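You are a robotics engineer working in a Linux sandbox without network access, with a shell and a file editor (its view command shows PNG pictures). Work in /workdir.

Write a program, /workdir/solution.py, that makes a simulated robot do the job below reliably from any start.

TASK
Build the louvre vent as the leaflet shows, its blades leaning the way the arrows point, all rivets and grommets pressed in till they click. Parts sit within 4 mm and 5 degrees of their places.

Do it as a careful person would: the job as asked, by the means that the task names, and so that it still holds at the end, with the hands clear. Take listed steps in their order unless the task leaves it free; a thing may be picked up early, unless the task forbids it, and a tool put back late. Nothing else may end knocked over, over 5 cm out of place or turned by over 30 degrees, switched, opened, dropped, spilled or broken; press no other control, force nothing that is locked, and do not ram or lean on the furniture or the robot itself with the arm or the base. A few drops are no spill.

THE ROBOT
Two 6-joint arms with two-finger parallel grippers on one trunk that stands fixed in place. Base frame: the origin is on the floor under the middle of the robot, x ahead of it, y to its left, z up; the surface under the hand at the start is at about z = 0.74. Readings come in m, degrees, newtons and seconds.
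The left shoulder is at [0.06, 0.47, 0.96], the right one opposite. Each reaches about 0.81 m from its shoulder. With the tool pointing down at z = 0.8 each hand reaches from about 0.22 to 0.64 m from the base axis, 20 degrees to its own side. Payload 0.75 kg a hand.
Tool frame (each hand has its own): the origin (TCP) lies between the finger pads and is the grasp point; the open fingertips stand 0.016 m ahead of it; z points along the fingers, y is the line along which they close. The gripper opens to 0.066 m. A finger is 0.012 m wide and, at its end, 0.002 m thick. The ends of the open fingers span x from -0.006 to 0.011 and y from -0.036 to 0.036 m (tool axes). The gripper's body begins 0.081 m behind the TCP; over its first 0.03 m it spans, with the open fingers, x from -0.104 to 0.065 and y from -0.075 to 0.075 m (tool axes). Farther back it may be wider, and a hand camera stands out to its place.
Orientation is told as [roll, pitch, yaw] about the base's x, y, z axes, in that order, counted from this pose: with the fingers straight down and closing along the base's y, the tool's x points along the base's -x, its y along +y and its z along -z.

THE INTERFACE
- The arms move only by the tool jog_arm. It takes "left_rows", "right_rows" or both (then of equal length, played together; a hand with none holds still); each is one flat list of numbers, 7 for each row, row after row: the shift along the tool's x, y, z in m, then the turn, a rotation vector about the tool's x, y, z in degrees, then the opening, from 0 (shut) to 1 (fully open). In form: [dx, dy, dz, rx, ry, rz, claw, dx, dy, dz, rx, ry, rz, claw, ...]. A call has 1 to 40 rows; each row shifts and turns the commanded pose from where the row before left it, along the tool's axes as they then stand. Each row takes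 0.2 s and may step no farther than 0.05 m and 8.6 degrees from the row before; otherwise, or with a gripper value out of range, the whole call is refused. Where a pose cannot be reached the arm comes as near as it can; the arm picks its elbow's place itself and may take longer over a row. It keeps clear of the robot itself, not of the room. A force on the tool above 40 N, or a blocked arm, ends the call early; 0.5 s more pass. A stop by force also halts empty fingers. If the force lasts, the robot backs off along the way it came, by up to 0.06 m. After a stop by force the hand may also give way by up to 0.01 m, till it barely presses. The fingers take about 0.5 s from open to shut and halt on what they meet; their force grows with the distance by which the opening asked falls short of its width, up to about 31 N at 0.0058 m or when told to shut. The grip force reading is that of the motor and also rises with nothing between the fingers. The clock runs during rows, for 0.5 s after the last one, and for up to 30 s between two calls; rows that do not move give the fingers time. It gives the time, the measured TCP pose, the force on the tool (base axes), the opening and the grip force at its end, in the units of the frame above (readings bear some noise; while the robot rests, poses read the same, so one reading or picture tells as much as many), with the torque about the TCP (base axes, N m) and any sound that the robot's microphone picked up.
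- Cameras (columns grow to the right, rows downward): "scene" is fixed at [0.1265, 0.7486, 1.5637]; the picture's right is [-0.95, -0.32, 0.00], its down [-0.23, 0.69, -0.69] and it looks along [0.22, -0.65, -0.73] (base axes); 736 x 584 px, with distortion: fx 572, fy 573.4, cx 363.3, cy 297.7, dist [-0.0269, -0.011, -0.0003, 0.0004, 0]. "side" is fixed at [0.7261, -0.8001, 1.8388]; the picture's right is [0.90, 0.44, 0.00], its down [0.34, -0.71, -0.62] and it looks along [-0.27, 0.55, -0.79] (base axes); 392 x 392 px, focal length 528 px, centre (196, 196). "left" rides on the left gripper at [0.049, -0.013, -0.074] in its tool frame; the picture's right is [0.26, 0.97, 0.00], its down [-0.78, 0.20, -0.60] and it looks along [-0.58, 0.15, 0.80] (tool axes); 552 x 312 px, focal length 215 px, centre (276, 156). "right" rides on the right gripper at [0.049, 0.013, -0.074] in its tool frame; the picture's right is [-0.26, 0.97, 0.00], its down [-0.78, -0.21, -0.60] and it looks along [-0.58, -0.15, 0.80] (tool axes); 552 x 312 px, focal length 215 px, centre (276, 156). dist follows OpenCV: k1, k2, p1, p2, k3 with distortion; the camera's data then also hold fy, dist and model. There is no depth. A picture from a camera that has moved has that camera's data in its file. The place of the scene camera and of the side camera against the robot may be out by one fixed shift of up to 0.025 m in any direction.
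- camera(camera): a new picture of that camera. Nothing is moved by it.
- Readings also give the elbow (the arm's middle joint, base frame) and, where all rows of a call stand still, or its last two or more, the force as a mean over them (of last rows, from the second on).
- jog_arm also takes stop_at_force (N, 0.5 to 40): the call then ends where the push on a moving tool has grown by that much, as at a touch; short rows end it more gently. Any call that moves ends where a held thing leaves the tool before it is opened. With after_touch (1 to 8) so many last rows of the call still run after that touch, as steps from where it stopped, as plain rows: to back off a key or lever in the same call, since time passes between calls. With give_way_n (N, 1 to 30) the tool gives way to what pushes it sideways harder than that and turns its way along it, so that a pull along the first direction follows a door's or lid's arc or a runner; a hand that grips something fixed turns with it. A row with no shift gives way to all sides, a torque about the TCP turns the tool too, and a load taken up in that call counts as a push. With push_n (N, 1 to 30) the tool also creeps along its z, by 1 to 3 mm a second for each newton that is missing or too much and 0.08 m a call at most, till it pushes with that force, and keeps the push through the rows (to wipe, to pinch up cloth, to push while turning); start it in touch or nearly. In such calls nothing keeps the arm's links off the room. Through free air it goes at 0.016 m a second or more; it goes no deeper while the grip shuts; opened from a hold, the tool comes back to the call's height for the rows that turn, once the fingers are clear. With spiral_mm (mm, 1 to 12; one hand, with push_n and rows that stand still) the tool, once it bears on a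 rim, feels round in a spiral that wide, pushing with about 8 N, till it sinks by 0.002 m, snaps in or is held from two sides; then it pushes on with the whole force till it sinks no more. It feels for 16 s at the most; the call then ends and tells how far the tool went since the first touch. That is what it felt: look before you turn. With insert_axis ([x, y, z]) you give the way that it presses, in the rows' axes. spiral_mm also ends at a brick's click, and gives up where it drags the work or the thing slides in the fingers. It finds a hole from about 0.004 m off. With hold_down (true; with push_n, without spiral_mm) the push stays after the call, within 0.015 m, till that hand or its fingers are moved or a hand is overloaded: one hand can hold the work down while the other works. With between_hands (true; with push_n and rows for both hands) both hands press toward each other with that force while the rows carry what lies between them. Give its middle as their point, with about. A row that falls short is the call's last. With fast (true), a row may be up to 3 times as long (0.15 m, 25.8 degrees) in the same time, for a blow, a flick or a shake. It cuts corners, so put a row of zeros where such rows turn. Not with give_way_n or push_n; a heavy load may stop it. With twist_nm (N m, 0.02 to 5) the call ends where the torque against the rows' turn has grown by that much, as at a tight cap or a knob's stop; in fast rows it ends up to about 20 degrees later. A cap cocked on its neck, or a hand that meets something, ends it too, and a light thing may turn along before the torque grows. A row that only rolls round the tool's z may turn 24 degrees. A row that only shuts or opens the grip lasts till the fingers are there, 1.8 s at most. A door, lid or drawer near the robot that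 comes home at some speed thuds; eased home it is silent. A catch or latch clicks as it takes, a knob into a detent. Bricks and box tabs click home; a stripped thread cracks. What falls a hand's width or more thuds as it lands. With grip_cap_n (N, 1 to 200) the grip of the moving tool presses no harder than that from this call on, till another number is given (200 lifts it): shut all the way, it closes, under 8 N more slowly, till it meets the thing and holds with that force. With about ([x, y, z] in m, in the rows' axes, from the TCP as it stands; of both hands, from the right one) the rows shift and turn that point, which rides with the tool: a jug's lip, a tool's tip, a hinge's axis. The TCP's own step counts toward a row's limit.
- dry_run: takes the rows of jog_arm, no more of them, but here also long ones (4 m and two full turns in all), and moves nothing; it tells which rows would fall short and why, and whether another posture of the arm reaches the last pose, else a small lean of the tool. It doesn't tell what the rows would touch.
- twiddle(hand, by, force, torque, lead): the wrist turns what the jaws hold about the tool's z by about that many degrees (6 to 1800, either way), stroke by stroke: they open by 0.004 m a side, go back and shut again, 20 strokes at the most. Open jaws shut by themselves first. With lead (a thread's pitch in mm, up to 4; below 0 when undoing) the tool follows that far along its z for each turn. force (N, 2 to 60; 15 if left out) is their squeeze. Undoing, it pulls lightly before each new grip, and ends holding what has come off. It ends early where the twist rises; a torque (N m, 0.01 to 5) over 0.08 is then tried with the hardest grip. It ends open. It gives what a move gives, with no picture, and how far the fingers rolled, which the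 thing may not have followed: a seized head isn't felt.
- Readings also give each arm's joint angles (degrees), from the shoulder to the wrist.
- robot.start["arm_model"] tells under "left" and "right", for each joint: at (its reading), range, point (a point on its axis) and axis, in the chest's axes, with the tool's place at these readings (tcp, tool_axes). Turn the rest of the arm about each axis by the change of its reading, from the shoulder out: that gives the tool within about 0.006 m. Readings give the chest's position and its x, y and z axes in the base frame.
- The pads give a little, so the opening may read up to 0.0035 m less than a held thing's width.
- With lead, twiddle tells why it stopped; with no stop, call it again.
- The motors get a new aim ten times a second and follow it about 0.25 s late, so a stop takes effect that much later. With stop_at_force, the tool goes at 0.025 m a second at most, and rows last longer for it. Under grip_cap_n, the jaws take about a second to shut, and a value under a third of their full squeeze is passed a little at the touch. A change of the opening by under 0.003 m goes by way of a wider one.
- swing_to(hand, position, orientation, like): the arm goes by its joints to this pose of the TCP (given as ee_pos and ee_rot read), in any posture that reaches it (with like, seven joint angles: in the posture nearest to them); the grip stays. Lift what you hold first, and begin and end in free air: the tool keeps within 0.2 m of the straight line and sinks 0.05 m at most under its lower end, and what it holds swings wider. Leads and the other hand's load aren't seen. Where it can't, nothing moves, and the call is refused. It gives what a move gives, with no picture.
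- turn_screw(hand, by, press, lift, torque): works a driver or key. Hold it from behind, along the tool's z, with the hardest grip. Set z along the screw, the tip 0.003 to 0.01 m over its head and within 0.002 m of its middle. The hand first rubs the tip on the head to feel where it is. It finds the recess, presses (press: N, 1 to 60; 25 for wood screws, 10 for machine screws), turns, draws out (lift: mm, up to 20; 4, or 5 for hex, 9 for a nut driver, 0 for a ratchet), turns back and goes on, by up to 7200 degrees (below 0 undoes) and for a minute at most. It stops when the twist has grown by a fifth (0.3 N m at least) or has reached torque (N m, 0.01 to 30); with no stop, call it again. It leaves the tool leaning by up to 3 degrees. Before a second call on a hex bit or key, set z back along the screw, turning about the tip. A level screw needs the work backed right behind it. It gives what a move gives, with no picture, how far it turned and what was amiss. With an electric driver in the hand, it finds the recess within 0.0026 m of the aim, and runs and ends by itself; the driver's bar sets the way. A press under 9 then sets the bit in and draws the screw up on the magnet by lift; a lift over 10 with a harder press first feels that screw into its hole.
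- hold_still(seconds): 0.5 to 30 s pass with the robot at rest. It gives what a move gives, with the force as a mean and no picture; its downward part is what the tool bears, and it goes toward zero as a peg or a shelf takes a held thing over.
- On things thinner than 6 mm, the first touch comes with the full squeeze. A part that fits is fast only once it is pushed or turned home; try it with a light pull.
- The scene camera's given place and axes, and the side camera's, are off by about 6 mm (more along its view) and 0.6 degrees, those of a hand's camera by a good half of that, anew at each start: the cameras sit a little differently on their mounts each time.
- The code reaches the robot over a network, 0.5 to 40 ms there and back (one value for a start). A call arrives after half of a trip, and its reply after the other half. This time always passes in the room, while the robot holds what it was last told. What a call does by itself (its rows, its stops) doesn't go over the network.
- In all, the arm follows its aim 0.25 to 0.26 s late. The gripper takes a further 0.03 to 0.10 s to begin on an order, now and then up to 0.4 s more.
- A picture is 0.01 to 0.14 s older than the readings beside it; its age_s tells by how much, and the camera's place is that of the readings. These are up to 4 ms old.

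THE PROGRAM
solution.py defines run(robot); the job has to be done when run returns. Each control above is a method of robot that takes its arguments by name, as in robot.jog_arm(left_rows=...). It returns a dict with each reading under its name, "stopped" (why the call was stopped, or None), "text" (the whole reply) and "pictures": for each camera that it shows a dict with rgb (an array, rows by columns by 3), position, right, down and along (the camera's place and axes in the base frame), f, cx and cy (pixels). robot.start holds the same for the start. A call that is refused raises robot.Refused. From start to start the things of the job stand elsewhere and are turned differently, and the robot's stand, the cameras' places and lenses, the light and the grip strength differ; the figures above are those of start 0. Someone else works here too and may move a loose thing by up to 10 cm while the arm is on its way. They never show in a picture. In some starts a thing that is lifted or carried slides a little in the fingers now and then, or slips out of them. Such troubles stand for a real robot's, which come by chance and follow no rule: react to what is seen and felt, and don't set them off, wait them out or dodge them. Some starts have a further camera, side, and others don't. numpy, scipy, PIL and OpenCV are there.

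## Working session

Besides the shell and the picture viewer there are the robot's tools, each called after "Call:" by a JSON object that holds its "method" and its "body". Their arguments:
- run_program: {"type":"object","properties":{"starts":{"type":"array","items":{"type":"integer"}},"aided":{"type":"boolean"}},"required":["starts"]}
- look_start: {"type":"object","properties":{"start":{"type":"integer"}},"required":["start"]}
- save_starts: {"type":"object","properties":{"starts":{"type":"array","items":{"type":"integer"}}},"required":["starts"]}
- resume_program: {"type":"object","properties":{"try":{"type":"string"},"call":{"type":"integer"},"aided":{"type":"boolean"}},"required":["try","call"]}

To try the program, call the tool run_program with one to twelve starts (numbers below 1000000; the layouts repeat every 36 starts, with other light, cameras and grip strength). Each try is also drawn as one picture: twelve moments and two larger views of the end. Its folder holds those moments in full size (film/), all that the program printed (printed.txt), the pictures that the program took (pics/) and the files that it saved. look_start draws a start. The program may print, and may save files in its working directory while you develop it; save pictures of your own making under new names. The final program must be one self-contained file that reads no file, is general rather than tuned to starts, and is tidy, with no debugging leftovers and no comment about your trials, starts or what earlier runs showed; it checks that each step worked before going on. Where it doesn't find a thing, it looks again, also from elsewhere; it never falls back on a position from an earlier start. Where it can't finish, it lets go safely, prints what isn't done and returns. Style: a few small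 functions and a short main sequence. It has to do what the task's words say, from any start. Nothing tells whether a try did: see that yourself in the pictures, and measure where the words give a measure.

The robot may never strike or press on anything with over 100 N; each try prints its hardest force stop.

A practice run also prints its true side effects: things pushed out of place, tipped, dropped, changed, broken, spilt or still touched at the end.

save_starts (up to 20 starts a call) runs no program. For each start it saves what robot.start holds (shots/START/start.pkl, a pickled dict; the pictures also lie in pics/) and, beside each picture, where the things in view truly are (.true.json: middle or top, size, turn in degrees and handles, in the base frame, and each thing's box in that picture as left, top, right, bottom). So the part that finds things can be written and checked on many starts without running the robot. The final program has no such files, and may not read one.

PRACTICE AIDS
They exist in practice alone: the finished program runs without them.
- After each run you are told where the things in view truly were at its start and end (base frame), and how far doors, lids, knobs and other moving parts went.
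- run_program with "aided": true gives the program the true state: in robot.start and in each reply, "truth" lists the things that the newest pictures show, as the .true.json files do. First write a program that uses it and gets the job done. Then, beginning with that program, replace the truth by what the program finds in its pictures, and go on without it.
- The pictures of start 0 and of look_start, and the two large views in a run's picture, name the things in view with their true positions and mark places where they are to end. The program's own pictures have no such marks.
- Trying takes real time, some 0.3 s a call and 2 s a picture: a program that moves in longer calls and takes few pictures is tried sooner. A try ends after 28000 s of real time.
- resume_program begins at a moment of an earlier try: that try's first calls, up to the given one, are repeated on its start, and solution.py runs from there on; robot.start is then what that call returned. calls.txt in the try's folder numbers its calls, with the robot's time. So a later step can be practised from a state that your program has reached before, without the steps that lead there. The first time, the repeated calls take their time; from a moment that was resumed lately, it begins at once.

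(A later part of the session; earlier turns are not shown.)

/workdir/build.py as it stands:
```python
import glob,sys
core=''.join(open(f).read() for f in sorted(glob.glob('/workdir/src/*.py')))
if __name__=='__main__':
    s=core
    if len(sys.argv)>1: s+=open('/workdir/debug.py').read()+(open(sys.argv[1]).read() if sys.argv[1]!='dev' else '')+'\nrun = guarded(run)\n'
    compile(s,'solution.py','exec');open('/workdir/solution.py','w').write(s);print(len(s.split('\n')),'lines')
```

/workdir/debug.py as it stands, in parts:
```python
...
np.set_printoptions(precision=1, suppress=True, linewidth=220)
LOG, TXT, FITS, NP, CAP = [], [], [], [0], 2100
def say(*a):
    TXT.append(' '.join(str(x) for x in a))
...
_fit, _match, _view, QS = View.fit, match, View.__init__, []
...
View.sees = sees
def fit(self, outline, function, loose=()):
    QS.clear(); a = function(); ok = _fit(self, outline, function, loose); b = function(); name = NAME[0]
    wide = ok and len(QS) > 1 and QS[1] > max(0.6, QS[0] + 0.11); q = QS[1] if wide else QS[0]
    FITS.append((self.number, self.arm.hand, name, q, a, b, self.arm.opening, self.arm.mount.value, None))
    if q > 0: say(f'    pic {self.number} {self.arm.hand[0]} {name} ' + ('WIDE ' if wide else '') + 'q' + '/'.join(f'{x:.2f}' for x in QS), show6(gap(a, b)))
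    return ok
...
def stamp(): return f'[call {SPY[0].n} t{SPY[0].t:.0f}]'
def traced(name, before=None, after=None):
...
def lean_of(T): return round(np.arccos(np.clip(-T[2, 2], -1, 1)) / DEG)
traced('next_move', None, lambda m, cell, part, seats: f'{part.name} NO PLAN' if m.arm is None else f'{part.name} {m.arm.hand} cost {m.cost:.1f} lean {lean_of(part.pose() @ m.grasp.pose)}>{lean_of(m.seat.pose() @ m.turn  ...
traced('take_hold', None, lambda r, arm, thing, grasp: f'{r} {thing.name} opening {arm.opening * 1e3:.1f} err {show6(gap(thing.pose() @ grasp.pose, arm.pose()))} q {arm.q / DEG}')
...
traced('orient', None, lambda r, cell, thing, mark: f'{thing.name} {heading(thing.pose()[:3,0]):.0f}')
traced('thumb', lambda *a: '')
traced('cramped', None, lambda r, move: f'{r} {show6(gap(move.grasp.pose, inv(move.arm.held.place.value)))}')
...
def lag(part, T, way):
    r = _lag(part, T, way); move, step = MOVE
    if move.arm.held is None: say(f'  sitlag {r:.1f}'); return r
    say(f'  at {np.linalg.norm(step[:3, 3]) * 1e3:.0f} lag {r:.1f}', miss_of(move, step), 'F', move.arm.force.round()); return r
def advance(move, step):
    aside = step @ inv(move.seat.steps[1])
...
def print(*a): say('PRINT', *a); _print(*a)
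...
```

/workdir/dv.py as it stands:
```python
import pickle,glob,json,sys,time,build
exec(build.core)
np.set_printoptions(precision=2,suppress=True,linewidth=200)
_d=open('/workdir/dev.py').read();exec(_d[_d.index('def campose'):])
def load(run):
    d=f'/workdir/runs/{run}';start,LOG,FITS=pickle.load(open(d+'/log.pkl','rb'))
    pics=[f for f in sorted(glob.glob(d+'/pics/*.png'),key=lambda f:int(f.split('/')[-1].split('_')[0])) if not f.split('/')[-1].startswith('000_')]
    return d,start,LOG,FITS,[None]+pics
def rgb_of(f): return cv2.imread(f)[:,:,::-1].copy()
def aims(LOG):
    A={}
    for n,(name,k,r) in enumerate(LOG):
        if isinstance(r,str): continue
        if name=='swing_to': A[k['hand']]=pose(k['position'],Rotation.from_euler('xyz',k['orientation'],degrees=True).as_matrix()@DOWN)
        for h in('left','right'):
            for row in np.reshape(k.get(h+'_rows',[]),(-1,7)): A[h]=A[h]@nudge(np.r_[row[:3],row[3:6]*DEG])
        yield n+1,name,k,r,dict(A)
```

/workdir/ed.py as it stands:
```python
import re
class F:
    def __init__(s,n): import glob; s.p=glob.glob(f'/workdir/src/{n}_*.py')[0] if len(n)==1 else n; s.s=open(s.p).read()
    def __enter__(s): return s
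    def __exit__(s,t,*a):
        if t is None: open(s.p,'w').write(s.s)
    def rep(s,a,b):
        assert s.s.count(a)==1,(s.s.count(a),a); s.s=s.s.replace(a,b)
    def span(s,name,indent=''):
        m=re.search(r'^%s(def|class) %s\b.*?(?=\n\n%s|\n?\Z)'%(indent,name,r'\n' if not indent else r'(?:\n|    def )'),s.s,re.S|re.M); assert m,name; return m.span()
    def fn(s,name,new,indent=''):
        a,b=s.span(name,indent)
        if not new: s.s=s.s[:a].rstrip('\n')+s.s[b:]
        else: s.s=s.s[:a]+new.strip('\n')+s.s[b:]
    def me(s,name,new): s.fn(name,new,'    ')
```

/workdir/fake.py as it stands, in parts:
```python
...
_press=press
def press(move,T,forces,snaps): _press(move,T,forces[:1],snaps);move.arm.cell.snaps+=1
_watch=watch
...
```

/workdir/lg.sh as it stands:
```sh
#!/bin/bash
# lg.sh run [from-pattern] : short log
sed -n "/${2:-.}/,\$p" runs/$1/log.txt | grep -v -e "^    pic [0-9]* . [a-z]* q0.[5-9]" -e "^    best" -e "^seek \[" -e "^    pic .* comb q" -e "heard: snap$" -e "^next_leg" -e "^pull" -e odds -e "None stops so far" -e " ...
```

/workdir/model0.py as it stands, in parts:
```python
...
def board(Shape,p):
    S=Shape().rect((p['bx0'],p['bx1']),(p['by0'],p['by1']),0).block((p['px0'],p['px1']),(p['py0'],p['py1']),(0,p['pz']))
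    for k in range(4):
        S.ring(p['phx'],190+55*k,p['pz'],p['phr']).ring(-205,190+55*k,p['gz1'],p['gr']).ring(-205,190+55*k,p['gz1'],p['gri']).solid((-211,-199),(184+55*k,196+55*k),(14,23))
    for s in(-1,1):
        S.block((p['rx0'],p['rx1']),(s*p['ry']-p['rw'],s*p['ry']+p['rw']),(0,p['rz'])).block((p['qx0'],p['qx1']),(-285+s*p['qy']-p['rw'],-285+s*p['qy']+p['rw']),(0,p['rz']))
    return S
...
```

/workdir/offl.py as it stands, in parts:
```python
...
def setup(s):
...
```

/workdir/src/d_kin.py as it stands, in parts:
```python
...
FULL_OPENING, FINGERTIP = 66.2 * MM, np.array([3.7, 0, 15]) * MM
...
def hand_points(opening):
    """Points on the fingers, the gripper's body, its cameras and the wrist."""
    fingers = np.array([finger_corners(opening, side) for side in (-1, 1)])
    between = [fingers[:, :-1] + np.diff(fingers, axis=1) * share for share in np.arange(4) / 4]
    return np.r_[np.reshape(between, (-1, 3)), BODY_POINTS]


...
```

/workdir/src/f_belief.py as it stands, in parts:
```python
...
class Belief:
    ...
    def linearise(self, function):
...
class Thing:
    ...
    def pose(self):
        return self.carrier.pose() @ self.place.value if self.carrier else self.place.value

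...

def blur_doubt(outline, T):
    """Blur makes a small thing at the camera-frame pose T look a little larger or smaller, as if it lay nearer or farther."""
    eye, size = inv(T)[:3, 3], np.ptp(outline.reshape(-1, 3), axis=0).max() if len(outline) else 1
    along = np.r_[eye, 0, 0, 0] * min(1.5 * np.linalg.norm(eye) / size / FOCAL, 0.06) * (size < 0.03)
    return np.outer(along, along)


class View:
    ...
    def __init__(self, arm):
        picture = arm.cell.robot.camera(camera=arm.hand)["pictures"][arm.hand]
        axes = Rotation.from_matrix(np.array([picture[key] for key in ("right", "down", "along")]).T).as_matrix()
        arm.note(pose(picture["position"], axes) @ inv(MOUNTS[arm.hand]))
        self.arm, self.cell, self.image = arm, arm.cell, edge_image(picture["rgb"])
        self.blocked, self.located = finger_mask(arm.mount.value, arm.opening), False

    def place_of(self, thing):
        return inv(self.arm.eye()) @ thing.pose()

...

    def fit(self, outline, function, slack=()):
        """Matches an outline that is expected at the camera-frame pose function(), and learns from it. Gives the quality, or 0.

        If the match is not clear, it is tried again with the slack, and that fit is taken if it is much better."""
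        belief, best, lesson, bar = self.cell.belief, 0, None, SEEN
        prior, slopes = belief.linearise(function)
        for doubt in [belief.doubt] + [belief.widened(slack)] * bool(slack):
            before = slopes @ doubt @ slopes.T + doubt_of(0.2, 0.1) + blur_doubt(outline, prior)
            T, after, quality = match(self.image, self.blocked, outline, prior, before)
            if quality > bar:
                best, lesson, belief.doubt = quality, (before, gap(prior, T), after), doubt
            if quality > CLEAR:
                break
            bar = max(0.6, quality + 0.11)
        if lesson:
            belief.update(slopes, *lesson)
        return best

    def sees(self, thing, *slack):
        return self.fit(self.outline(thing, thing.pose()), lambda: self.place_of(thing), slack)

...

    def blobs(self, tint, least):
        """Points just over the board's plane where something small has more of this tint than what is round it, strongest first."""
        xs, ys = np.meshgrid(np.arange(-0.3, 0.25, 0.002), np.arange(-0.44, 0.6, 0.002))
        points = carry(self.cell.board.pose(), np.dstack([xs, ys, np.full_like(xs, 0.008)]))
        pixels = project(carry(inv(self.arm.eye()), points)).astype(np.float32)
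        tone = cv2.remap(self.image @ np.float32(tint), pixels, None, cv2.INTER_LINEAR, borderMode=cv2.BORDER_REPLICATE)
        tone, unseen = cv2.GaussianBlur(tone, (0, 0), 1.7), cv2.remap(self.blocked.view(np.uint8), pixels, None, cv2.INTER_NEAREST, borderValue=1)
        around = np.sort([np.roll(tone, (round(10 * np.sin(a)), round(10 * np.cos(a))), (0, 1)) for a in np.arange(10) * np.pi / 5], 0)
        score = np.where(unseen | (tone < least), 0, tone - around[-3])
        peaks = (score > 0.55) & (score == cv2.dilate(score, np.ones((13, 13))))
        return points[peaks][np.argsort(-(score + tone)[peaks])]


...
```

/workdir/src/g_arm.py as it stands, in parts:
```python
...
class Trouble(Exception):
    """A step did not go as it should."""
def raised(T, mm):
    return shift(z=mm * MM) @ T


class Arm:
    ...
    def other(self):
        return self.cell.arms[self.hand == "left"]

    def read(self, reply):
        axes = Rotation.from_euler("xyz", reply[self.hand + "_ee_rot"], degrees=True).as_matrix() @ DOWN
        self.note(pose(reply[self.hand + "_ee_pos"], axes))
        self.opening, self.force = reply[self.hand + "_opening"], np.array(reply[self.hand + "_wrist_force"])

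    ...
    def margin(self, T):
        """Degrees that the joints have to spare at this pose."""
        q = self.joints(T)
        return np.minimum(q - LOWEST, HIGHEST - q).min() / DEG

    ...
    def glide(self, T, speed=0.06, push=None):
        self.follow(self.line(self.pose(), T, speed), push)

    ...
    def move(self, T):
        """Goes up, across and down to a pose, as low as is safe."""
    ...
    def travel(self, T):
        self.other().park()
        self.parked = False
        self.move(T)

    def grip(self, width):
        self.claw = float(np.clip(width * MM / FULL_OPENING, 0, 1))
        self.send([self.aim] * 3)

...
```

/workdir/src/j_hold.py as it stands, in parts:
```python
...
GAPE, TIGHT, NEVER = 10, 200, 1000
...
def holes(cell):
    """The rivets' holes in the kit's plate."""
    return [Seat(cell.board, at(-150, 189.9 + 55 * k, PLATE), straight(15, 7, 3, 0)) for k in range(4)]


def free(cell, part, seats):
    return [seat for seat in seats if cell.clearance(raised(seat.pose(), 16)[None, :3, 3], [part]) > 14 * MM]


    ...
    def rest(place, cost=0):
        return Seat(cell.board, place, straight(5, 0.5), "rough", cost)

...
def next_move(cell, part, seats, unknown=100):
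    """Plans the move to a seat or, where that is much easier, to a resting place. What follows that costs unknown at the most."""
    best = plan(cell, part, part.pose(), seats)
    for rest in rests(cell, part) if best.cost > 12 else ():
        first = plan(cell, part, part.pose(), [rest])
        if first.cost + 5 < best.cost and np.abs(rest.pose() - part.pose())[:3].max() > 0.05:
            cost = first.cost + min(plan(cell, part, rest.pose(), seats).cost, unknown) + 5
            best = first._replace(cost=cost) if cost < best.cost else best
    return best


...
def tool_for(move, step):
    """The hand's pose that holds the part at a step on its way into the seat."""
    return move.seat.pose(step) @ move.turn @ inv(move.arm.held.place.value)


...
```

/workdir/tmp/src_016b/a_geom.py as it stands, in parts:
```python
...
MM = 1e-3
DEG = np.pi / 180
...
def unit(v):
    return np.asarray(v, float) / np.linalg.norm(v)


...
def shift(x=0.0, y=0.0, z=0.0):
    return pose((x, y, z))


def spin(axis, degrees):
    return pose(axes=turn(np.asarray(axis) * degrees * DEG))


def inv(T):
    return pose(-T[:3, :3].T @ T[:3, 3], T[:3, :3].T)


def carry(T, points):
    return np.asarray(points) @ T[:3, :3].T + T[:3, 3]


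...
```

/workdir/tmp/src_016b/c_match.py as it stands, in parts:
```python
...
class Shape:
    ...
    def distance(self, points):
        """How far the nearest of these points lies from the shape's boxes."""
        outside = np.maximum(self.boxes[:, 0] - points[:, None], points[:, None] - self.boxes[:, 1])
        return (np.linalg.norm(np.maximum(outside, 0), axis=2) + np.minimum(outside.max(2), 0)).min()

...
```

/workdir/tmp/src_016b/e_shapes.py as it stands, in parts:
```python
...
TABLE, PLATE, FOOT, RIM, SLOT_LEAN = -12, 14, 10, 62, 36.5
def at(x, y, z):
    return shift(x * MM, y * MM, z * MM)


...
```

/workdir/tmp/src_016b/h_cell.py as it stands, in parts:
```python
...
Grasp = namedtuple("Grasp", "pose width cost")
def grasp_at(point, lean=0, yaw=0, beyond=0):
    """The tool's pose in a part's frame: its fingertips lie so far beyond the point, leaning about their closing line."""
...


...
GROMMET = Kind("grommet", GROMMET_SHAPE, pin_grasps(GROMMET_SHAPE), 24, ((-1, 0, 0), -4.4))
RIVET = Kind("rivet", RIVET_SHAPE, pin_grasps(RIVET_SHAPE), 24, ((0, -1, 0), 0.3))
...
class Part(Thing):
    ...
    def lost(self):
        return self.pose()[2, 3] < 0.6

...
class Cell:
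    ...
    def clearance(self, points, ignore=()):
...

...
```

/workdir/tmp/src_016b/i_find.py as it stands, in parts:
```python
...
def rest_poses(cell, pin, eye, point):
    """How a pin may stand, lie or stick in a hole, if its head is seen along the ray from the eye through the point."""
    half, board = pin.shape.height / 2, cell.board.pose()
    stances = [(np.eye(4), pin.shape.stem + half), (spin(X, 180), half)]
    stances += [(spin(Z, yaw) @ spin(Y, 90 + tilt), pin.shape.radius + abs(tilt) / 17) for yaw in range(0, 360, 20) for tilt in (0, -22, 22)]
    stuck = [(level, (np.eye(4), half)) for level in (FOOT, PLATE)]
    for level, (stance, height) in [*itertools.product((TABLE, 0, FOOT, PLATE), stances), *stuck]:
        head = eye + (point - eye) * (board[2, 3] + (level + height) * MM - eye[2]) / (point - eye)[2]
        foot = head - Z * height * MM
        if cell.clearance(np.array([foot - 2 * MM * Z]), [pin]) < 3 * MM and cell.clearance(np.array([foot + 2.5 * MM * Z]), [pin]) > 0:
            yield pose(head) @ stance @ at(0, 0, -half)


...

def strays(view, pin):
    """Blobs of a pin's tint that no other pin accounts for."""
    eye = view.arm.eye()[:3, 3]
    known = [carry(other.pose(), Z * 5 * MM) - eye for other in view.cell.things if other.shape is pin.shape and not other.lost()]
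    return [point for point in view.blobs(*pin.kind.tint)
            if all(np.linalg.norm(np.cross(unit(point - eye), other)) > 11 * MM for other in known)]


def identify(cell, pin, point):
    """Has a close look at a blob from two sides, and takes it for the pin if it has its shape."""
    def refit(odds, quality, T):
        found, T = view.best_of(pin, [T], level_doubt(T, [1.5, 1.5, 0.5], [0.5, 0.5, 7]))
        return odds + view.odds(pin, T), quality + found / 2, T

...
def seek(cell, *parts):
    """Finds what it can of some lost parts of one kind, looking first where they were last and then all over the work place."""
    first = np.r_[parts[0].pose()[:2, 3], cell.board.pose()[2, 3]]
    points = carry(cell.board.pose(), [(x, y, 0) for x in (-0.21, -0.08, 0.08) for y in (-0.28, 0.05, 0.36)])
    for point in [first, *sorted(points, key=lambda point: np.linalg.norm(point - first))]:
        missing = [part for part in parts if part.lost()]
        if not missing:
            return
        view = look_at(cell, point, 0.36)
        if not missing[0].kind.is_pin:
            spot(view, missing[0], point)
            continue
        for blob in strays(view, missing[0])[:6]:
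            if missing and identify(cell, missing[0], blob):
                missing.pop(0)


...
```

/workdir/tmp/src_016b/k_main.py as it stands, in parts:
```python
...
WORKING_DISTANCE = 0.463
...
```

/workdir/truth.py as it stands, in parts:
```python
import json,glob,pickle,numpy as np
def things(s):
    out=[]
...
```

```bash
cd /workdir && grep -H "^TROUBLE" runs/01[0-6]_*/log.txt | sed 's/runs.//; s/.log.txt:TROUBLE//; s/\[call [0-9]* t/[/' | awk -F'[' '{split($2,a,"]"); k=$1 a[2]; if(!(k in s)){s[k]=1; print $1 "[" $2}}' | cut -c1-110
```

```text
010_start7 [370] put the grommet does not go in
011_start15 [140] check_hold the screen's place is not seen
011_start15 [145] next_move no hand can bring the comb to its place
011_start15 [270] put the blade does not sit in its place
011_start34 [200] press the grommet does not click
011_start34 [224] pick the screen was not gripped
011_start35 [458] press the rivet does not click
011_start4 [145] pick the screen was not gripped
011_start4 [149] next_move no hand can bring the comb to its place
011_start4 [220] put the blade does not go in
012_start0 [774] put the screen does not go in
012_start0 [783] next_move no hand can bring the comb to its place
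012_start13 [163] check_hold the rivet is not seen at its place
012_start13 [226] take_hold the rivet is not where it was
012_start22 [262] seek a rivet was not found
012_start26 [605] put the grommet does not go in
012_start26 [921] put the screen does not go in
012_start26 [929] next_move no hand can bring the comb to its place
012_start3 [217] seek a rivet was not found
012_start34 [165] seek the right arm was stopped
012_start6 [79] take_hold the rivet is not where it was
012_start6 [551] put the grommet does not go in
012_start6 [862] put the screen does not go in
012_start8 [115] take_hold the rivet is not where it was
012_start8 [198] check_hold the rivet is not seen in the hand
012_start8 [689] put the screen does not go in
013_start0 [357] put the comb does not sit in its place
013_start0 [371] bring the comb could not be brought to its place
013_start13 [563] put the blade does not go in
013_start13 [694] put the blade slipped out of the hand
013_start13 [851] bring the blade could not be brought to its place
013_start15 [346] put the blade does not sit in its place
013_start15 [390] pick the blade is not where it was
013_start15 [535] put the left arm was stopped
013_start22 [856] put the rivet does not click
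013_start22 [879] pick the rivet is not where it was
013_start26 [225] put the right arm was stopped
013_start26 [278] pick the comb is not where it was
013_start3 [483] put the blade does not sit in its place
013_start3 [925] pick the rivet is not where it was
013_start34 [68] take_hold the right arm was stopped
013_start34 [233] put the comb does not sit in its place
013_start34 [248] bring the comb could not be brought to its place
013_start8 [193] pick the right arm was stopped
013_start8 [318] put the comb does not sit in its place
013_start8 [355] pick the comb is not where it was
014_start0 [1542] put the frame does not go in
014_start13 [225] pick the rivet is not where it was
014_start13 [813] put the screen is not seen over its place
014_start13 [1123] pick the screen is not where it was
014_start2 [972] put the blade does not sit in its place
014_start2 [1009] pick the blade is not where it was
014_start2 [1024] bring the blade could not be brought to its place
014_start22 [559] pick the screen is not where it was
014_start26 [400] put the rivet does not go in
014_start26 [1053] take_hold the left arm was stopped
014_start26 [1435] put the left arm was stopped
014_start3 [292] take_hold the left arm was stopped
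014_start34 [1202] bring the rivet could not be brought to its place
014_start47 [300] take_hold the left arm was stopped
014_start6 [1182] put the blade does not sit in its place
014_start6 [1211] pick the blade is not where it was
014_start6 [1233] bring the blade could not be brought to its place
014_start61 [1260] put the frame does not go in
014_start66 [147] pick the rivet is not where it was
014_start8 [913] put the blade is not seen over its place
014_start8 [1250] pick the blade is not where it was
014_start8 [1301] bring the blade could not be brought to its place
015_start102 [241] put the rivet is not seen over its place
015_start102 [412] pick the rivet is not where it was
015_start102 [1854] press the left arm was stopped
015_start74 [293] put the left hand met something
015_start74 [684] put the rivet is not seen over its place
015_start75 [271] pick the rivet is not where it was
015_start75 [1615] put the rivet has slid between the fingers
015_start75 [1804] take_hold the left arm was stopped
015_start78 [1270] put the frame has slid between the fingers
015_start80 [1432] pull the right arm was stopped
015_start80 [1453] slide_board the board was not gripped
015_start83 [164] pick the rivet is not where it was
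015_start85 [1508] put the rivet does not go in
015_start85 [1567] pick the rivet is not where it was
015_start91 [161] pick the rivet is not where it was
015_start91 [435] bring the rivet was not found
015_start91 [1194] pick the grommet is not where it was
015_start91 [1390] bring the grommet could not be brought to its place
015_start97 [331] pick the grommet is not where it was
015_start97 [583] bring the grommet could not be brought to its place
015_start98 [988] pick the left arm was stopped
015_start98 [1036] put the left arm was stopped
015_start98 [1065] pick the comb is not where it was
016_start106 [1342] put the frame has slid between the fingers
016_start106 [1472] bring the rivet could not be brought to its place
016_start41 [528] put the grommet does not go in
016_start41 [646] pick the grommet is not where it was
016_start41 [983] seek the left arm was stopped
016_start48 [1570] bring the frame could not be brought to its place
016_start53 [685] pick the right arm was stopped
016_start53 [1579] put the rivet does not click
016_start53 [1856] bring the rivet was not found
```

```bash
cd /workdir && ./lg.sh 015_start98 "comb left" | head -30; ./lg.sh 016_start106 "frame left" >/dev/null; grep -n "WIDE" runs/016_*/log.txt | sed 's/runs.016_start//; s/.log.txt:[0-9]*: */ /' | cut -c1-100
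```

```text
next_move [553 t954] comb left cost 5.6 lean 0>0 from [-210 -0.5 0] to [0 86 14.5] final True
take_hold [567 t986] True comb opening 10.1 err [2.6 -0.7 -1.2 0.1 0.3 -0.1]
 !568 t987.8 stopped in row 6 (left hand): the held thing left the tool; the commanded pose is now the measured one stopped in row 6 (left hand): the held thing left the 
TROUBLE [568 t988] pick the left arm was stopped
PRINT the left arm was stopped; that was attempt 1
recover [568 t988] 
seek [576 t1008] [[-209.0, -0.0, 1.0, 1.0, 0]]
next_move [576 t1008] comb left cost 7.8 lean 11>10 from [-208.7 -0.3 0.8] to [0 86 14.5] final True
take_hold [583 t1030] True comb opening 10.2 err [-0.1 0.2 0.9 0.1 -0.1 -0.2]
 !585 t1035.9 stopped in row 15 (left hand): the held thing left the tool; the commanded pose is now the measured one stopped in row 15 (left hand): the held thing left t
TROUBLE [585 t1036] put the left arm was stopped
PRINT the left arm was stopped; that was attempt 2
recover [585 t1036] 
seek [591 t1050] [[-30.0, 145.0, -1.0, 1.0, 91]]
next_move [591 t1050] comb left cost 5.2 lean 9>0 from [-30.2 145.2 -0.5] to [0 86 14.5] final True
take_hold [593 t1065] False comb opening 21.2 err [-1 -11.7 -57 -0.2 0.3 0]
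TROUBLE [593 t1065] pick the comb is not where it was
PRINT the comb is not where it was; that was attempt 3
recover [593 t1065] 
seek [599 t1082] [[-135.0, 265.0, 3.0, 1.0, -180]]
next_move [599 t1082] comb left cost 2.6 lean 18>20 from [-135.3 265.5 3.2] to [0 86 14.5] final True
take_hold [601 t1096] False comb opening 21.0 err [-15.5 -2.2 -50.8 0.3 0.3 -0.1]
TROUBLE [601 t1096] pick the comb is not where it was
PRINT the comb is not where it was; that was attempt 4
recover [601 t1096] 
seek [609 t1125] [[-135.0, 282.0, 4.0, 1.0, 1]]
next_move [609 t1125] comb left cost 4.0 lean 10>10 from [-135.2 282 4] to [0 86 14.5] final True
take_hold [613 t1140] False comb opening 20.6 err [-4.2 0.2 -21.6 -0.1 -0.3 -0.1]
TROUBLE [613 t1140] pick the comb is not where it was
PRINT the comb is not where it was; that was attempt 5
106 pic 237 r all WIDE q0.60/0.71 [-0.1 -2.4  0.5 -0.4  0.2 -0.2]
106 pic 253 r frame WIDE q0.33/0.65 [ 0.8  0.1  9.5 -4.7  3.   0.9]
106 pic 255 r frame WIDE q0.49/0.71 [-0.7  0.3  3.4 -4.   2.1  0.4]
37 pic 37 l all WIDE q0.48/0.62 [-0.7 -5.1  2.3  1.4  0.4  0.1]
37 pic 61 l board WIDE q0.44/0.66 [-0.6 -1.9 -2.  -0.8  0.   0.2]
41 pic 73 l grommet WIDE q0.45/0.67 [ 0.8  7.6  0.3 -0.2 -0.2 -0. ]
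45 pic 42 l rivet WIDE q0.27/0.68 [3.8 9.8 1.  0.1 0.2 0.2]
48 pic 85 r screen WIDE q0.50/0.62 [ 1.7  0.   0.3 -0.2 -7.7  0.1]
48 pic 86 r screen WIDE q0.43/0.62 [ 1.5 -0.   0.3  0.1 -7.6  0.2]
48 pic 87 r screen WIDE q0.41/0.61 [-0.7  0.1  0.2  0.2 -7.9 -0.1]
48 pic 88 r all WIDE q0.50/0.67 [ 3.2  5.2  5.6  0.2 -0.8  0.1]
48 pic 88 r screen WIDE q0.46/0.65 [ 1.6  0.  -0.1 -0.  -7.6 -0.2]
48 pic 97 l housing WIDE q0.54/0.69 [ 0.  -2.   1.1  0.  -0.1 -0.1]
48 pic 99 l screen WIDE q0.49/0.69 [ 9.1  0.3  0.1  0.9  0.7 -0. ]
51 pic 261 r housing WIDE q0.50/0.63 [ 1.9  1.5  1.9  0.2 -0.2  0.1]
53 pic 85 r board WIDE q0.61/0.72 [ 1.9  1.4 -0.6 -0.1  0.2  0.3]
60 pic 87 l housing WIDE q0.58/0.71 [ 0.  -1.9  1.3 -0.  -0.   0. ]
69 pic 293 r housing WIDE q0.49/0.68 [ 2.   1.3  1.8  0.  -0.1  0. ]
```

```bash
cd /workdir && grep -H "left the tool" runs/0*/log.txt | sed 's/runs.//; s/.log.txt: */ /' | cut -c1-80; python3 - <<'E'
import cv2,numpy as np
ims=[cv2.imread(f'/workdir/runs/{r}/film.png')[600:1000,60:580] for r in ('015_start98','013_start15','013_start26','014_start26')]
cv2.imwrite('/workdir/tmp/a.png',np.vstack([np.hstack(ims[:2]),np.hstack(ims[2:])]))
E
```

```text
013_start15 ! call 321 t534.9 stopped in row 6 (left hand): the held thing left 
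013_start26 ! call 125 t225.3 stopped in row 10 (right hand): the held thing lef
013_start8 ! call 119 t192.9 stopped in row 6 (right hand): the held thing left 
014_start26 ! call 841 t1434.8 stopped in row 1 (left hand): the held thing left
015_start80 ! call 906 t1431.9 stopped in row 3 (right hand): the held thing lef
015_start98 ! call 568 t987.8 stopped in row 6 (left hand): the held thing left 
015_start98 ! call 585 t1035.9 stopped in row 15 (left hand): the held thing lef
016_start53 ! call 344 t685.4 stopped in row 6 (right hand): the held thing left
```

View /workdir/tmp/a.png

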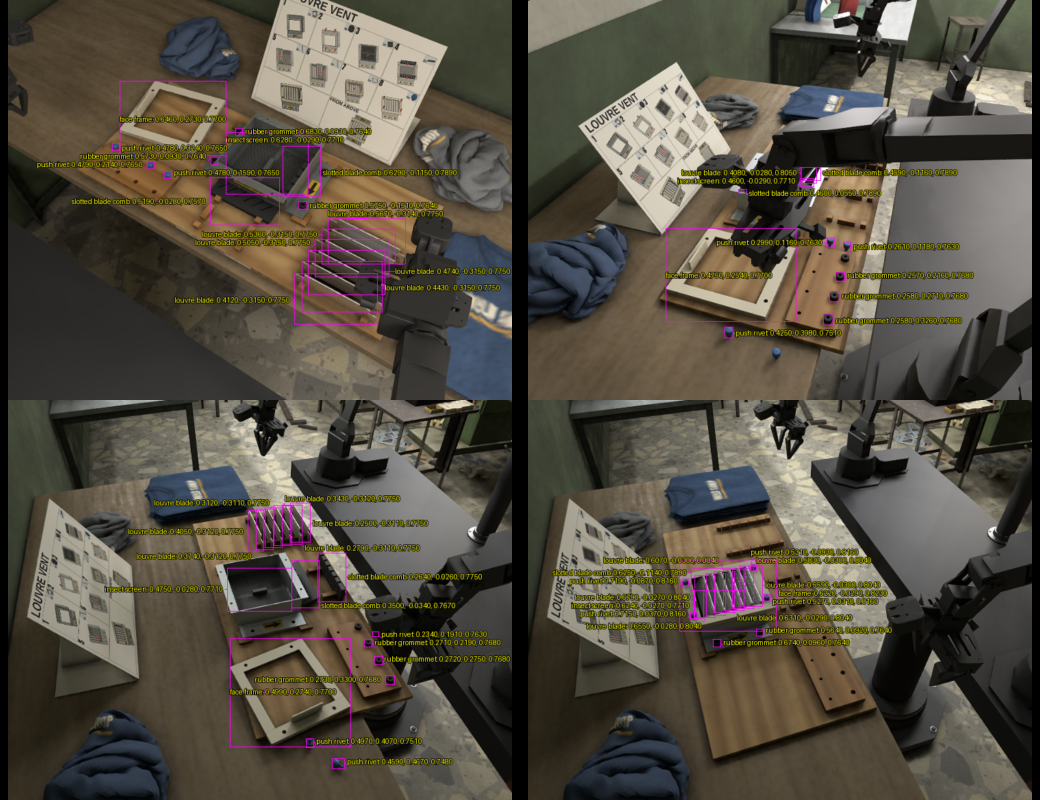

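```bash
cd /workdir && export OMP_NUM_THREADS=1 OPENBLAS_NUM_THREADS=1; cat > e2.py <<'E'
from ed import F
with F('f') as f:
    f.fn('blur_doubt','')
    f.rep("def fit(self, outline, function, slack=()):","def fit(self, outline, function, slack=(), size_doubt=0.0):")
    f.rep("""        If the match is not clear, it is tried again with the slack, and that fit is taken if it is much better.\"\"\"""",
"""        If the match is not clear, it is tried again with the slack, and that fit is taken if it is much better.
        Blur makes a small thing look a little larger or smaller, so its size then says little about its distance.\"\"\"""")
    f.rep("""        prior, slopes = belief.linearise(function)
        for doubt in""","""        prior, slopes = belief.linearise(function)
        ray = np.r_[inv(prior)[:3, 3] * size_doubt, 0, 0, 0]
        for doubt in""")
    f.rep("blur_doubt(outline, prior)","np.outer(ray, ray)")
    f.rep("lambda: self.place_of(thing), slack)","lambda: self.place_of(thing), slack, 0.04 * isinstance(thing.shape, Pin))")
    f.rep('''def blobs(self, tint, least):
        """Points just over the board's plane where''','''def blobs(self, height, tint, least):
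        """Points at a height (mm) over the board where''')
    f.rep("np.full_like(xs, 0.008)","np.full_like(xs, height * MM)")
with F('j') as f:
    f.rep(" and np.abs(rest.pose() - part.pose())[:3].max() > 0.05","")
with F('i') as f:
    f.fn('strays','''
def strays(view, pin):
    """Blobs of a pin's tint, low down or on top of the housing, that have ground under them and are no part of a known thing."""
    cell, eye = view.cell, view.arm.eye()[:3, 3]
    known = [carry(other.pose(), Z * 5 * MM) - eye for other in cell.things if other.shape is pin.shape and not other.lost()]
    for height, ground in ((8, TABLE), (RIM + 11, RIM)):
        for point in view.blobs(height, *pin.kind.tint):
            ray = unit(eye - point)
            borne = cell.clearance(point[None] + Z * (ground - height) * MM) < 3 * MM
            in_the_open = cell.clearance(point + ray * np.arange(12, 120, 2)[:, None] * MM) > 0
            if borne and in_the_open and all(np.linalg.norm(np.cross(ray, other)) > 11 * MM for other in known):
                yield point
''')
    f.rep("itertools.product((TABLE, 0, FOOT, PLATE), stances)","itertools.product((TABLE, 0, FOOT, PLATE, RIM + 3), stances)")
    f.rep("for level in (FOOT, PLATE)]","for level in (FOOT, PLATE, RIM + 3)]")
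    f.rep("""        if cell.clearance(np.array([foot - 2 * MM * Z]), [pin]) < 3 * MM and cell.clearance(np.array([foot + 2.5 * MM * Z]), [pin]) > 0:
""","""        borne = cell.clearance(foot[None] - 2 * MM * Z, [pin]) < 3 * MM and cell.clearance(foot[None] + 2.5 * MM * Z, [pin]) > 0
        if borne and abs(head[2] - point[2]) < 0.03:
""")
    f.rep('''    points = carry(cell.board.pose(), [(x, y, 0) for x in (-0.21, -0.08, 0.08) for y in (-0.28, 0.05, 0.36)])
''','''    points, dismissed = carry(cell.board.pose(), [(x, y, 0) for x in (-0.21, -0.08, 0.08) for y in (-0.28, 0.05, 0.36)]), []
''')
    f.rep('''        for blob in strays(view, missing[0])[:6]:
            if missing and identify(cell, missing[0], blob):
                missing.pop(0)
''','''        blobs = [blob for blob in strays(view, missing[0]) if all(np.linalg.norm(blob - other) > 0.015 for other in dismissed)]
        for blob in blobs[:6]:
            if missing and identify(cell, missing[0], blob):
                missing.pop(0)
            else:
                dismissed.append(blob)
''')
with F('debug.py') as f:
    f.rep("def fit(self, outline, function, loose=()):","def fit(self, outline, function, loose=(), *more):")
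    f.rep("_fit(self, outline, function, loose)","_fit(self, outline, function, loose, *more)")
    f.rep("lambda m, cell, part, seats:","lambda m, cell, part, seats, *u:")
    f.rep("[0], 2100","[0], 2700")
    f.rep("    if move.arm.held is None: say(f'  sitlag {r:.1f}'); return r\n","    if move.arm.held is None: say(f'  sitlag {r:.1f}'); return r\n    if np.abs(T - move.seat.pose() @ move.turn).max() < 1e-9 and np.abs(step - np.eye(4)).max() > 1e-4: say(f'  nosnap lag {r:.1f}'); return r\n")
    f.rep("traced('thumb',","traced('identify', lambda cell, pin, p: carry(inv(cell.board.pose()), p) * 1e3, lambda r, cell, pin, p: f'{r}')\ntraced('thumb',")
with F('fake.py') as f:
    f.rep("def press(move,T,forces,snaps): _press(move,T,forces[:1],snaps);move.arm.cell.snaps+=1","def press(move,T,forces): _press(move,T,forces[:1]);move.arm.cell.snaps+=1")
E
python3 e2.py && python3 build.py dev && python3 fake.py 5 34 && cat > t31.py <<'E'
src=open('offl.py').read();exec(src[:src.index('OUT=[]')])
print([ (t['centre'],t['yaw'],t['tilt']) for t in things(34) if 'rivet' in t['name']])
cell=setup(34);print(cell.table.pose()[:3,3])
cell.board.place.value=shift(WORKING_DISTANCE-cell.board.pose()[0,3])
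rv=cell.rivets[3]
for yaw in (0,90,180,270):
  for tilt in (90,112,68):
    rv.carrier=cell.table;rv.place.value=inv(cell.table.pose())@pose((.697,-.135,.748))@spin(Z,yaw)@spin(Y,tilt)
    m=next_move(cell,rv,free(cell,rv,holes(cell))[:1]);print(yaw,tilt,round(m.cost,1),m.arm and m.arm.hand,m.seat and m.seat.place[:3,3])
E
python3 t31.py; grep -n "^seek ->" runs/016_start106/log.txt | head -3; grep -A12 "odds" runs/016_start106/log.txt | grep odds | awk '$4>0' | sort -k4 -n -r | grep "\[ *1[67]" | head -12
```

```text
1697 lines
5 sim 1196 calls 645 pics 257 nearest hands 27@497 cpu 16 l28/52/-87 l28/59/-88 r28/58/88 l28/45/-96 l28/45/-96 l28/44/-96 l28/52/-87 l28/43/-96 l28/43/-96 r28/44/86
34 sim 1263 calls 674 pics 257 nearest hands 36@502 cpu 48 l28/50/-87 l28/57/-88 l28/59/-88 l28/59/-98 l28/43/-96 l28/43/-96 l33/51/-87 l33/50/-87 l28/50/-87 r28/44/86
[([0.302, 0.343, 0.747], 180.0, 90), ([0.417, 0.305, 0.751], -63.0, 0), ([0.319, 0.004, 0.763], 54.0, 0)]
[ 0.53 -0.13  0.75]
0 90 1000 None None
0 112 1000 None None
0 68 1000 None None
90 90 1000 None None
90 112 1000 None None
90 68 1000 None None
180 90 26.8 right [-0.15  0.24  0.01]
180 112 255.5 right [-0.07  0.18  0.01]
180 68 19.9 right [-0.15  0.19  0.01]
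270 90 1000 None None
270 112 1000 None None
270 68 241.5 right [-0.15  0.24  0.01]
16:seek -> [call 17 t54] [[10.0, 296.0, -0.0, 1.0, -3]]
206:seek -> [call 60 t244] [[-223.0, 470.0, -5.0, -0.0, 149], [-206.0, 134.0, 12.0, 1.0, 0], [-109.0, 435.0, 0.0, 1.0, 0], [171.0, -5.0, -1.0, -0.4, -25]]
296:seek -> [call 171 t447] [[-150.0, 355.0, 14.0, 1.0, 15], [-150.0, 300.0, 14.0, 1.0, 15], [-150.0, 189.0, 14.0, 1.0, -30], [228.0, -6.0, -1.0, -0.4, -25]]
    odds pic 25 12.3 q0.61 [171.   -7.7  -1.5] -0.4 155
    odds pic 25 11.8 q0.62 [170.5  -7.9  -1.4] -0.4 145
    odds pic 26 10.4 q0.56 [170.8  -2.2  -1.7] -1.0 45
    odds pic 25 10.2 q0.58 [168.6  -3.7  -1.9] -1.0 -11
    odds pic 25 9.0 q0.50 [167.1  -9.   -4.6] -0.0 77
    odds pic 26 8.9 q0.56 [172.   -5.3  -1.3] -0.4 156
    odds pic 25 8.9 q0.52 [164.4  -8.   -1.4] -0.4 39
    odds pic 26 8.8 q0.54 [172.5  -4.2  -4.5] -0.0 157
    odds pic 25 8.8 q0.58 [171.5  -5.8  -4.6] -0.0 158
    odds pic 26 8.6 q0.55 [165.6  -4.8  -1.1] -0.4 25
    odds pic 25 8.4 q0.55 [163.2  -9.8   0.1] 1.0 -150
    odds pic 25 8.4 q0.52 [164.4  -7.5  -1.4] -0.4 22
```

```bash
cd /workdir && ls shots/34/pics v34 | head -30; python3 - <<'E'
import cv2,json,numpy as np,glob
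ims=[]
for f in sorted(glob.glob('/workdir/shots/34/pics/*.png')):
    c=json.load(open(f.replace('.png','.json')));im=cv2.imread(f)
    p=np.array([.697,-.135,.748])-c['position'];z=p@c['along'];u=c.get('cx',276)+c['f']*(p@c['right'])/z;v=c.get('cy',156)+c['f']*(p@c['down'])/z
    print(f,u,v,z)
    if z>0 and 0<u<im.shape[1] and 0<v<im.shape[0]:
        im=cv2.copyMakeBorder(im,60,60,60,60,0);ims.append(cv2.resize(im[int(v):int(v)+120,int(u):int(u)+120],None,fx=4,fy=4,interpolation=cv2.INTER_CUBIC))
cv2.imwrite('/workdir/tmp/a.png',np.hstack(ims))
E
```

```text
shots/34/pics:
000_left.json
000_left.png
000_left.true.json
000_right.json
000_right.png
000_right.true.json
000_scene.json
000_scene.png
000_scene.true.json
000_side.json
000_side.png
000_side.true.json

v34:
00.png
01.png
02.png
03.png
04.png
05.png
06.png
07.png
08.png
09.png
10.png
11.png
12.png
13.png
14.png
/workdir/shots/34/pics/000_left.png 173.37183927103382 200.28700732902252 0.53413944
/workdir/shots/34/pics/000_right.png 398.79051175706775 198.15450960110113 0.5000077500000001
/workdir/shots/34/pics/000_scene.png 506.0196002110798 230.92214496906362 1.15050312
/workdir/shots/34/pics/000_side.png 285.403751719862 265.4560826298716 0.9438620500000001
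```

View /workdir/tmp/a.png

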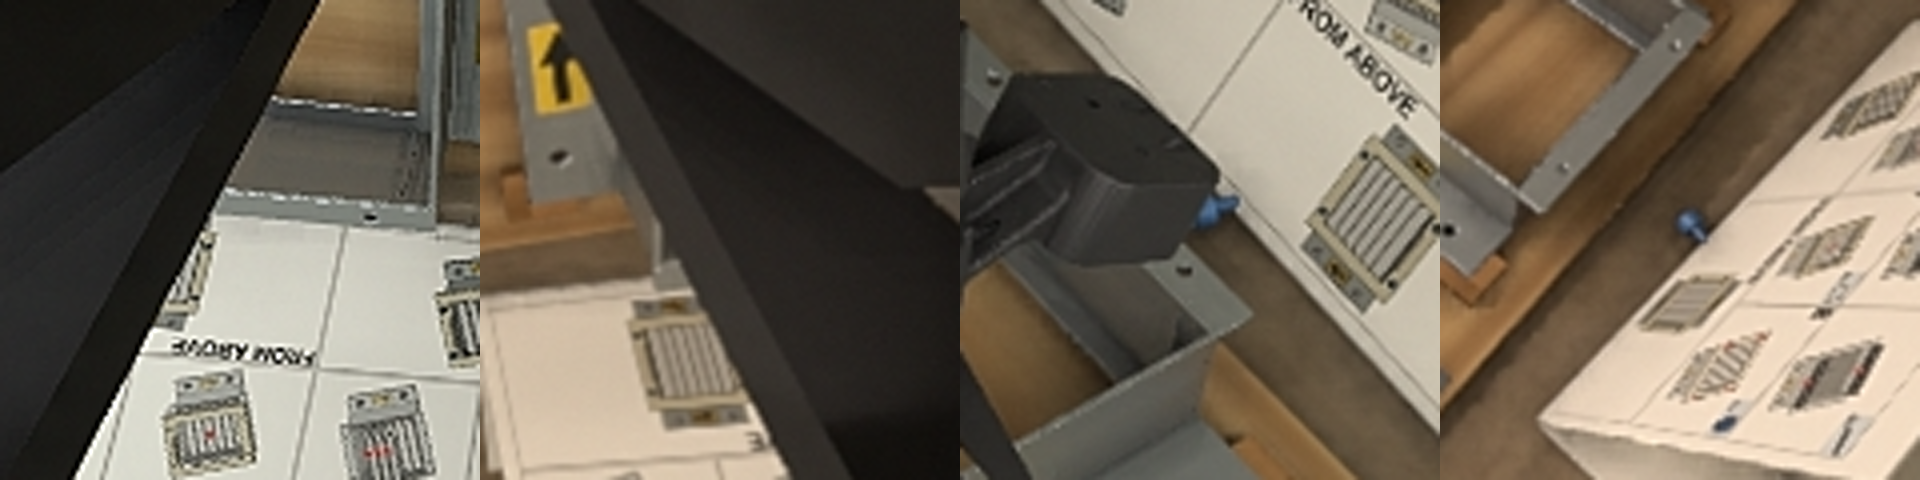

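```bash
cd /workdir && export OMP_NUM_THREADS=1 OPENBLAS_NUM_THREADS=1; cat > t31.py <<'E'
src=open('offl.py').read();exec(src[:src.index('OUT=[]')])
cell=setup(34);H=cell.table.pose()
cell.board.place.value=shift(WORKING_DISTANCE-cell.board.pose()[0,3])
rv=cell.rivets[3]
for yaw in (140,155,170):
  for tilt,z in ((90,-4.7),(112,-1.4)):
    rv.carrier=cell.table;rv.place.value=at(171,-5,z)@spin(Z,yaw)@spin(Y,tilt)
    m=next_move(cell,rv,free(cell,rv,holes(cell))[:1])
    if m.arm:
        T=rv.pose()@m.grasp.pose;P=carry(raised(T,3),hand_points((m.grasp.width+GAPE)*MM))
        print(yaw,tilt,round(m.cost,1),m.arm.hand,m.seat.place[:3,3]*1e3,'lean',np.arccos(-T[2,2])/DEG,m.grasp.cost,m.arm.margin(T),{t.name:round(t.shape.distance(carry(inv(t.pose()),P))*1e3,1) for t in (cell.table,cell.housing,cell.board)})
    else: print(yaw,tilt,'none')
E
python3 t31.py
```

```text
140 90 none
140 112 none
155 90 259.0 right [-70.  180.    7.3] lean 48.358856732090224 6.8 1.2739429156087938 {'table': np.float64(-2.7), 'housing': np.float64(15.8), 'board': np.float64(11.2)}
155 112 255.6 right [-70.  180.    7.3] lean 51.21372760889773 6.8 0.7315723932399641 {'table': np.float64(-0.7), 'housing': np.float64(24.6), 'board': np.float64(1.1)}
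170 90 236.5 right [-150.   244.9   14. ] lean 56.17415502943025 3.8 1.5102067666295858 {'table': np.float64(-1.5), 'housing': np.float64(23.4), 'board': np.float64(-0.6)}
170 112 none
```

```bash
cd /workdir && export OMP_NUM_THREADS=1 OPENBLAS_NUM_THREADS=1; cat > e3.py <<'E'
from ed import F
with F('h') as f:
    f.fn('pin_grasps','''
def pin_grasps(pin):
    """Grasps of a pin's head from above, from the side and from below, at a pinch also askew, and of the whole pin by its ends."""
    for lean, sign in itertools.product((0, 10, 20, 30, 40, 50, 60, 70, 120, 130, 135, 140), (1, -1)):
        up = 2.6 + 5 * np.sin(lean * DEG) + 2.5 * abs(np.cos(lean * DEG))
        T = grasp_at((0, 0, up if lean < 90 else pin.height - up), sign * lean, beyond=2.5)
        for skew in (0, -22, 22) if 40 < lean < 130 else (0,):
            cost = abs(min(lean, 70) - 12) / 10 + (sign < 0) + 2 * abs(skew)
            yield Grasp(T @ pose(FINGERTIP) @ spin(Z, skew) @ pose(-FINGERTIP), 2 * pin.radius + abs(skew) / 15, cost)
    for sign in (1, -1):
        yield Grasp(at(0, 0, (pin.height - pin.stem) / 2) @ spin(X, sign * 90) @ grasp_at((0, 0, -4.5)), pin.height + pin.stem, 6)
''')
E
python3 e3.py; time python3 t31.py
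```

```text
140 90 303.5 right [-70.  180.    7.3] lean 52.23875609296496 49.8 0.15208655114615302 {'table': np.float64(-2.0), 'housing': np.float64(24.8), 'board': np.float64(1.6)}
140 112 none
155 90 259.0 right [-70.  180.    7.3] lean 48.358856732090224 6.8 1.2739429156087938 {'table': np.float64(-2.7), 'housing': np.float64(15.8), 'board': np.float64(11.2)}
155 112 93.8 right [-70.  180.    7.3] lean 51.21372760889773 50.8 0.6027668476941651 {'table': np.float64(1.7), 'housing': np.float64(22.5), 'board': np.float64(4.3)}
170 90 236.5 right [-150.   244.9   14. ] lean 56.17415502943025 3.8 1.5102067666295858 {'table': np.float64(-1.5), 'housing': np.float64(23.4), 'board': np.float64(-0.6)}
170 112 none
real	0m26.853s
user	0m26.790s
sys	0m0.040s
```

```bash
cd /workdir && export OMP_NUM_THREADS=1 OPENBLAS_NUM_THREADS=1; cat > e4.py <<'E'
from ed import F
with F('j') as f:
    f.rep("return NEVER if margin < 0 else max(0, 12 - margin) ** 2 / 12 + awkward","return NEVER if margin < -1.8 else max(0, 12 - margin) ** 2 / 12 + 20 * max(0, -margin) + awkward")
E
python3 e4.py; time python3 t31.py; python3 - <<'E'
import pickle
d=pickle.load(open('/workdir/shots/34/start.pkl','rb'));print([ (j['range']) for j in d['arm_model']['right']['joints']] if 'joints' in d['arm_model']['right'] else d['arm_model']['right'])
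E
```

```text
140 90 269.7 right [-70.  180.    7.3] lean 48.35885673209022 6.8 -0.34509509012639317 {'table': np.float64(-2.7), 'housing': np.float64(24.1), 'board': np.float64(6.1)}
140 112 none
155 90 118.9 right [-150.   299.9   14. ] lean 48.43923742984067 48.8 -1.7683722551002476 {'table': np.float64(1.4), 'housing': np.float64(25.2), 'board': np.float64(1.4)}
155 112 93.8 right [-70.  180.    7.3] lean 51.21372760889773 50.8 0.6027668476941651 {'table': np.float64(1.7), 'housing': np.float64(22.5), 'board': np.float64(4.3)}
170 90 236.5 right [-150.   244.9   14. ] lean 56.17415502943025 3.8 1.5102067666295858 {'table': np.float64(-1.5), 'housing': np.float64(23.4), 'board': np.float64(-0.6)}
170 112 60.2 right [-70.  180.    7.3] lean 53.96345742810556 5.8 -0.4394174174768042 {'table': np.float64(1.8), 'housing': np.float64(24.7), 'board': np.float64(2.0)}
{'at': [29.94, -12.43, 0.0, 111.29, -0.01, 81.6, 29.79], 'range': [[-175.0, 175.0], [-104.0, 70.0], [0.0, 0.0], [2.0, 178.0], [-175.0, 175.0], [-105.0, 126.0], [-175.0, 175.0]], 'point': [[0.06, -0.47, -0.048], [0.06, -0.47, 0.0], [0.06, -0.47, 0.0], [0.0544, -0.4732, 0.3058], [0.2257, -0.3746, 0.275], [0.3113, -0.3253, 0.2596], [0.3106, -0.3257, 0.1548]], 'axis': [[0.0, 0.0, 1.0], [-0.4991, 0.8665, 0.0], [0.0, 0.0, 0.0], [-0.4991, 0.8665, 0.0], [0.8562, 0.4931, -0.154], [-0.4991, 0.8665, -0.0003], [-0.0069, -0.0043, -1.0]], 'slides': [False, False, False, False, False, False, False], 'tcp': [0.31, -0.3261, 0.0598], 'tool_axes': [[-1.0, -0.0018, 0.0061], [-0.0018, 1.0, -0.0043], [-0.0061, -0.0043, -1.0]]}
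real	0m39.161s
user	0m39.132s
sys	0m0.024s
```

```bash
cd /workdir && export OMP_NUM_THREADS=1 OPENBLAS_NUM_THREADS=1; cat > body.py <<'E'
_strays, _put, DROPS = strays, put, set()
def strays(view, pin):
    r = list(_strays(view, pin)); B = inv(view.cell.board.pose())
    say(f'  strays pic {view.number}', [(carry(B, p) * 1e3).round().astype(int).tolist() for p in r][:9], 'TRUE', [(carry(B, t['centre']) * 1e3).round().astype(int).tolist() + [t['tilt']] for t in view.cell.robot.truth or [] if pin.name in t['name']])
    return r
def put(move):
    arm, part = move.arm, move.arm.held; cell = arm.cell
    rng = np.random.default_rng(int(abs(cell.robot.start['left_ee_pos'][0]) * 1e5) + len(DROPS))
    if move.seat.manner == 'snaps' and part.kind not in DROPS and (part is cell.grommets[2] or part.kind is RIVET and sum(r.carrier is cell.frame for r in cell.rivets) == 3):
        DROPS.add(part.kind); T = tool_for(move, move.seat.steps[0])
        if part.kind is GROMMET:
            share = rng.uniform(0.1, 1); a = arm.pose()
            T = pose(a[:3, 3] + share * (T - a)[:3, 3], T[:3, :3]); T[2, 3] = 0.83 if share < .8 else 0.8
            arm.travel(T)
        else:
            arm.travel(raised(shift(y=-0.012 * np.sign(move.seat.place[1, 3])) @ T, 5))
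        say('DROP', stamp(), part.name, (inv(cell.board.pose()) @ part.pose())[:3, 3] * 1e3)
        claw = arm.claw; arm.grip(35); arm.glide(raised(arm.pose(), 30)); arm.grip(0)
        raise Trouble('test drop')
    return _put(move)
E
python3 build.py body.py
```

```text
1719 lines
```

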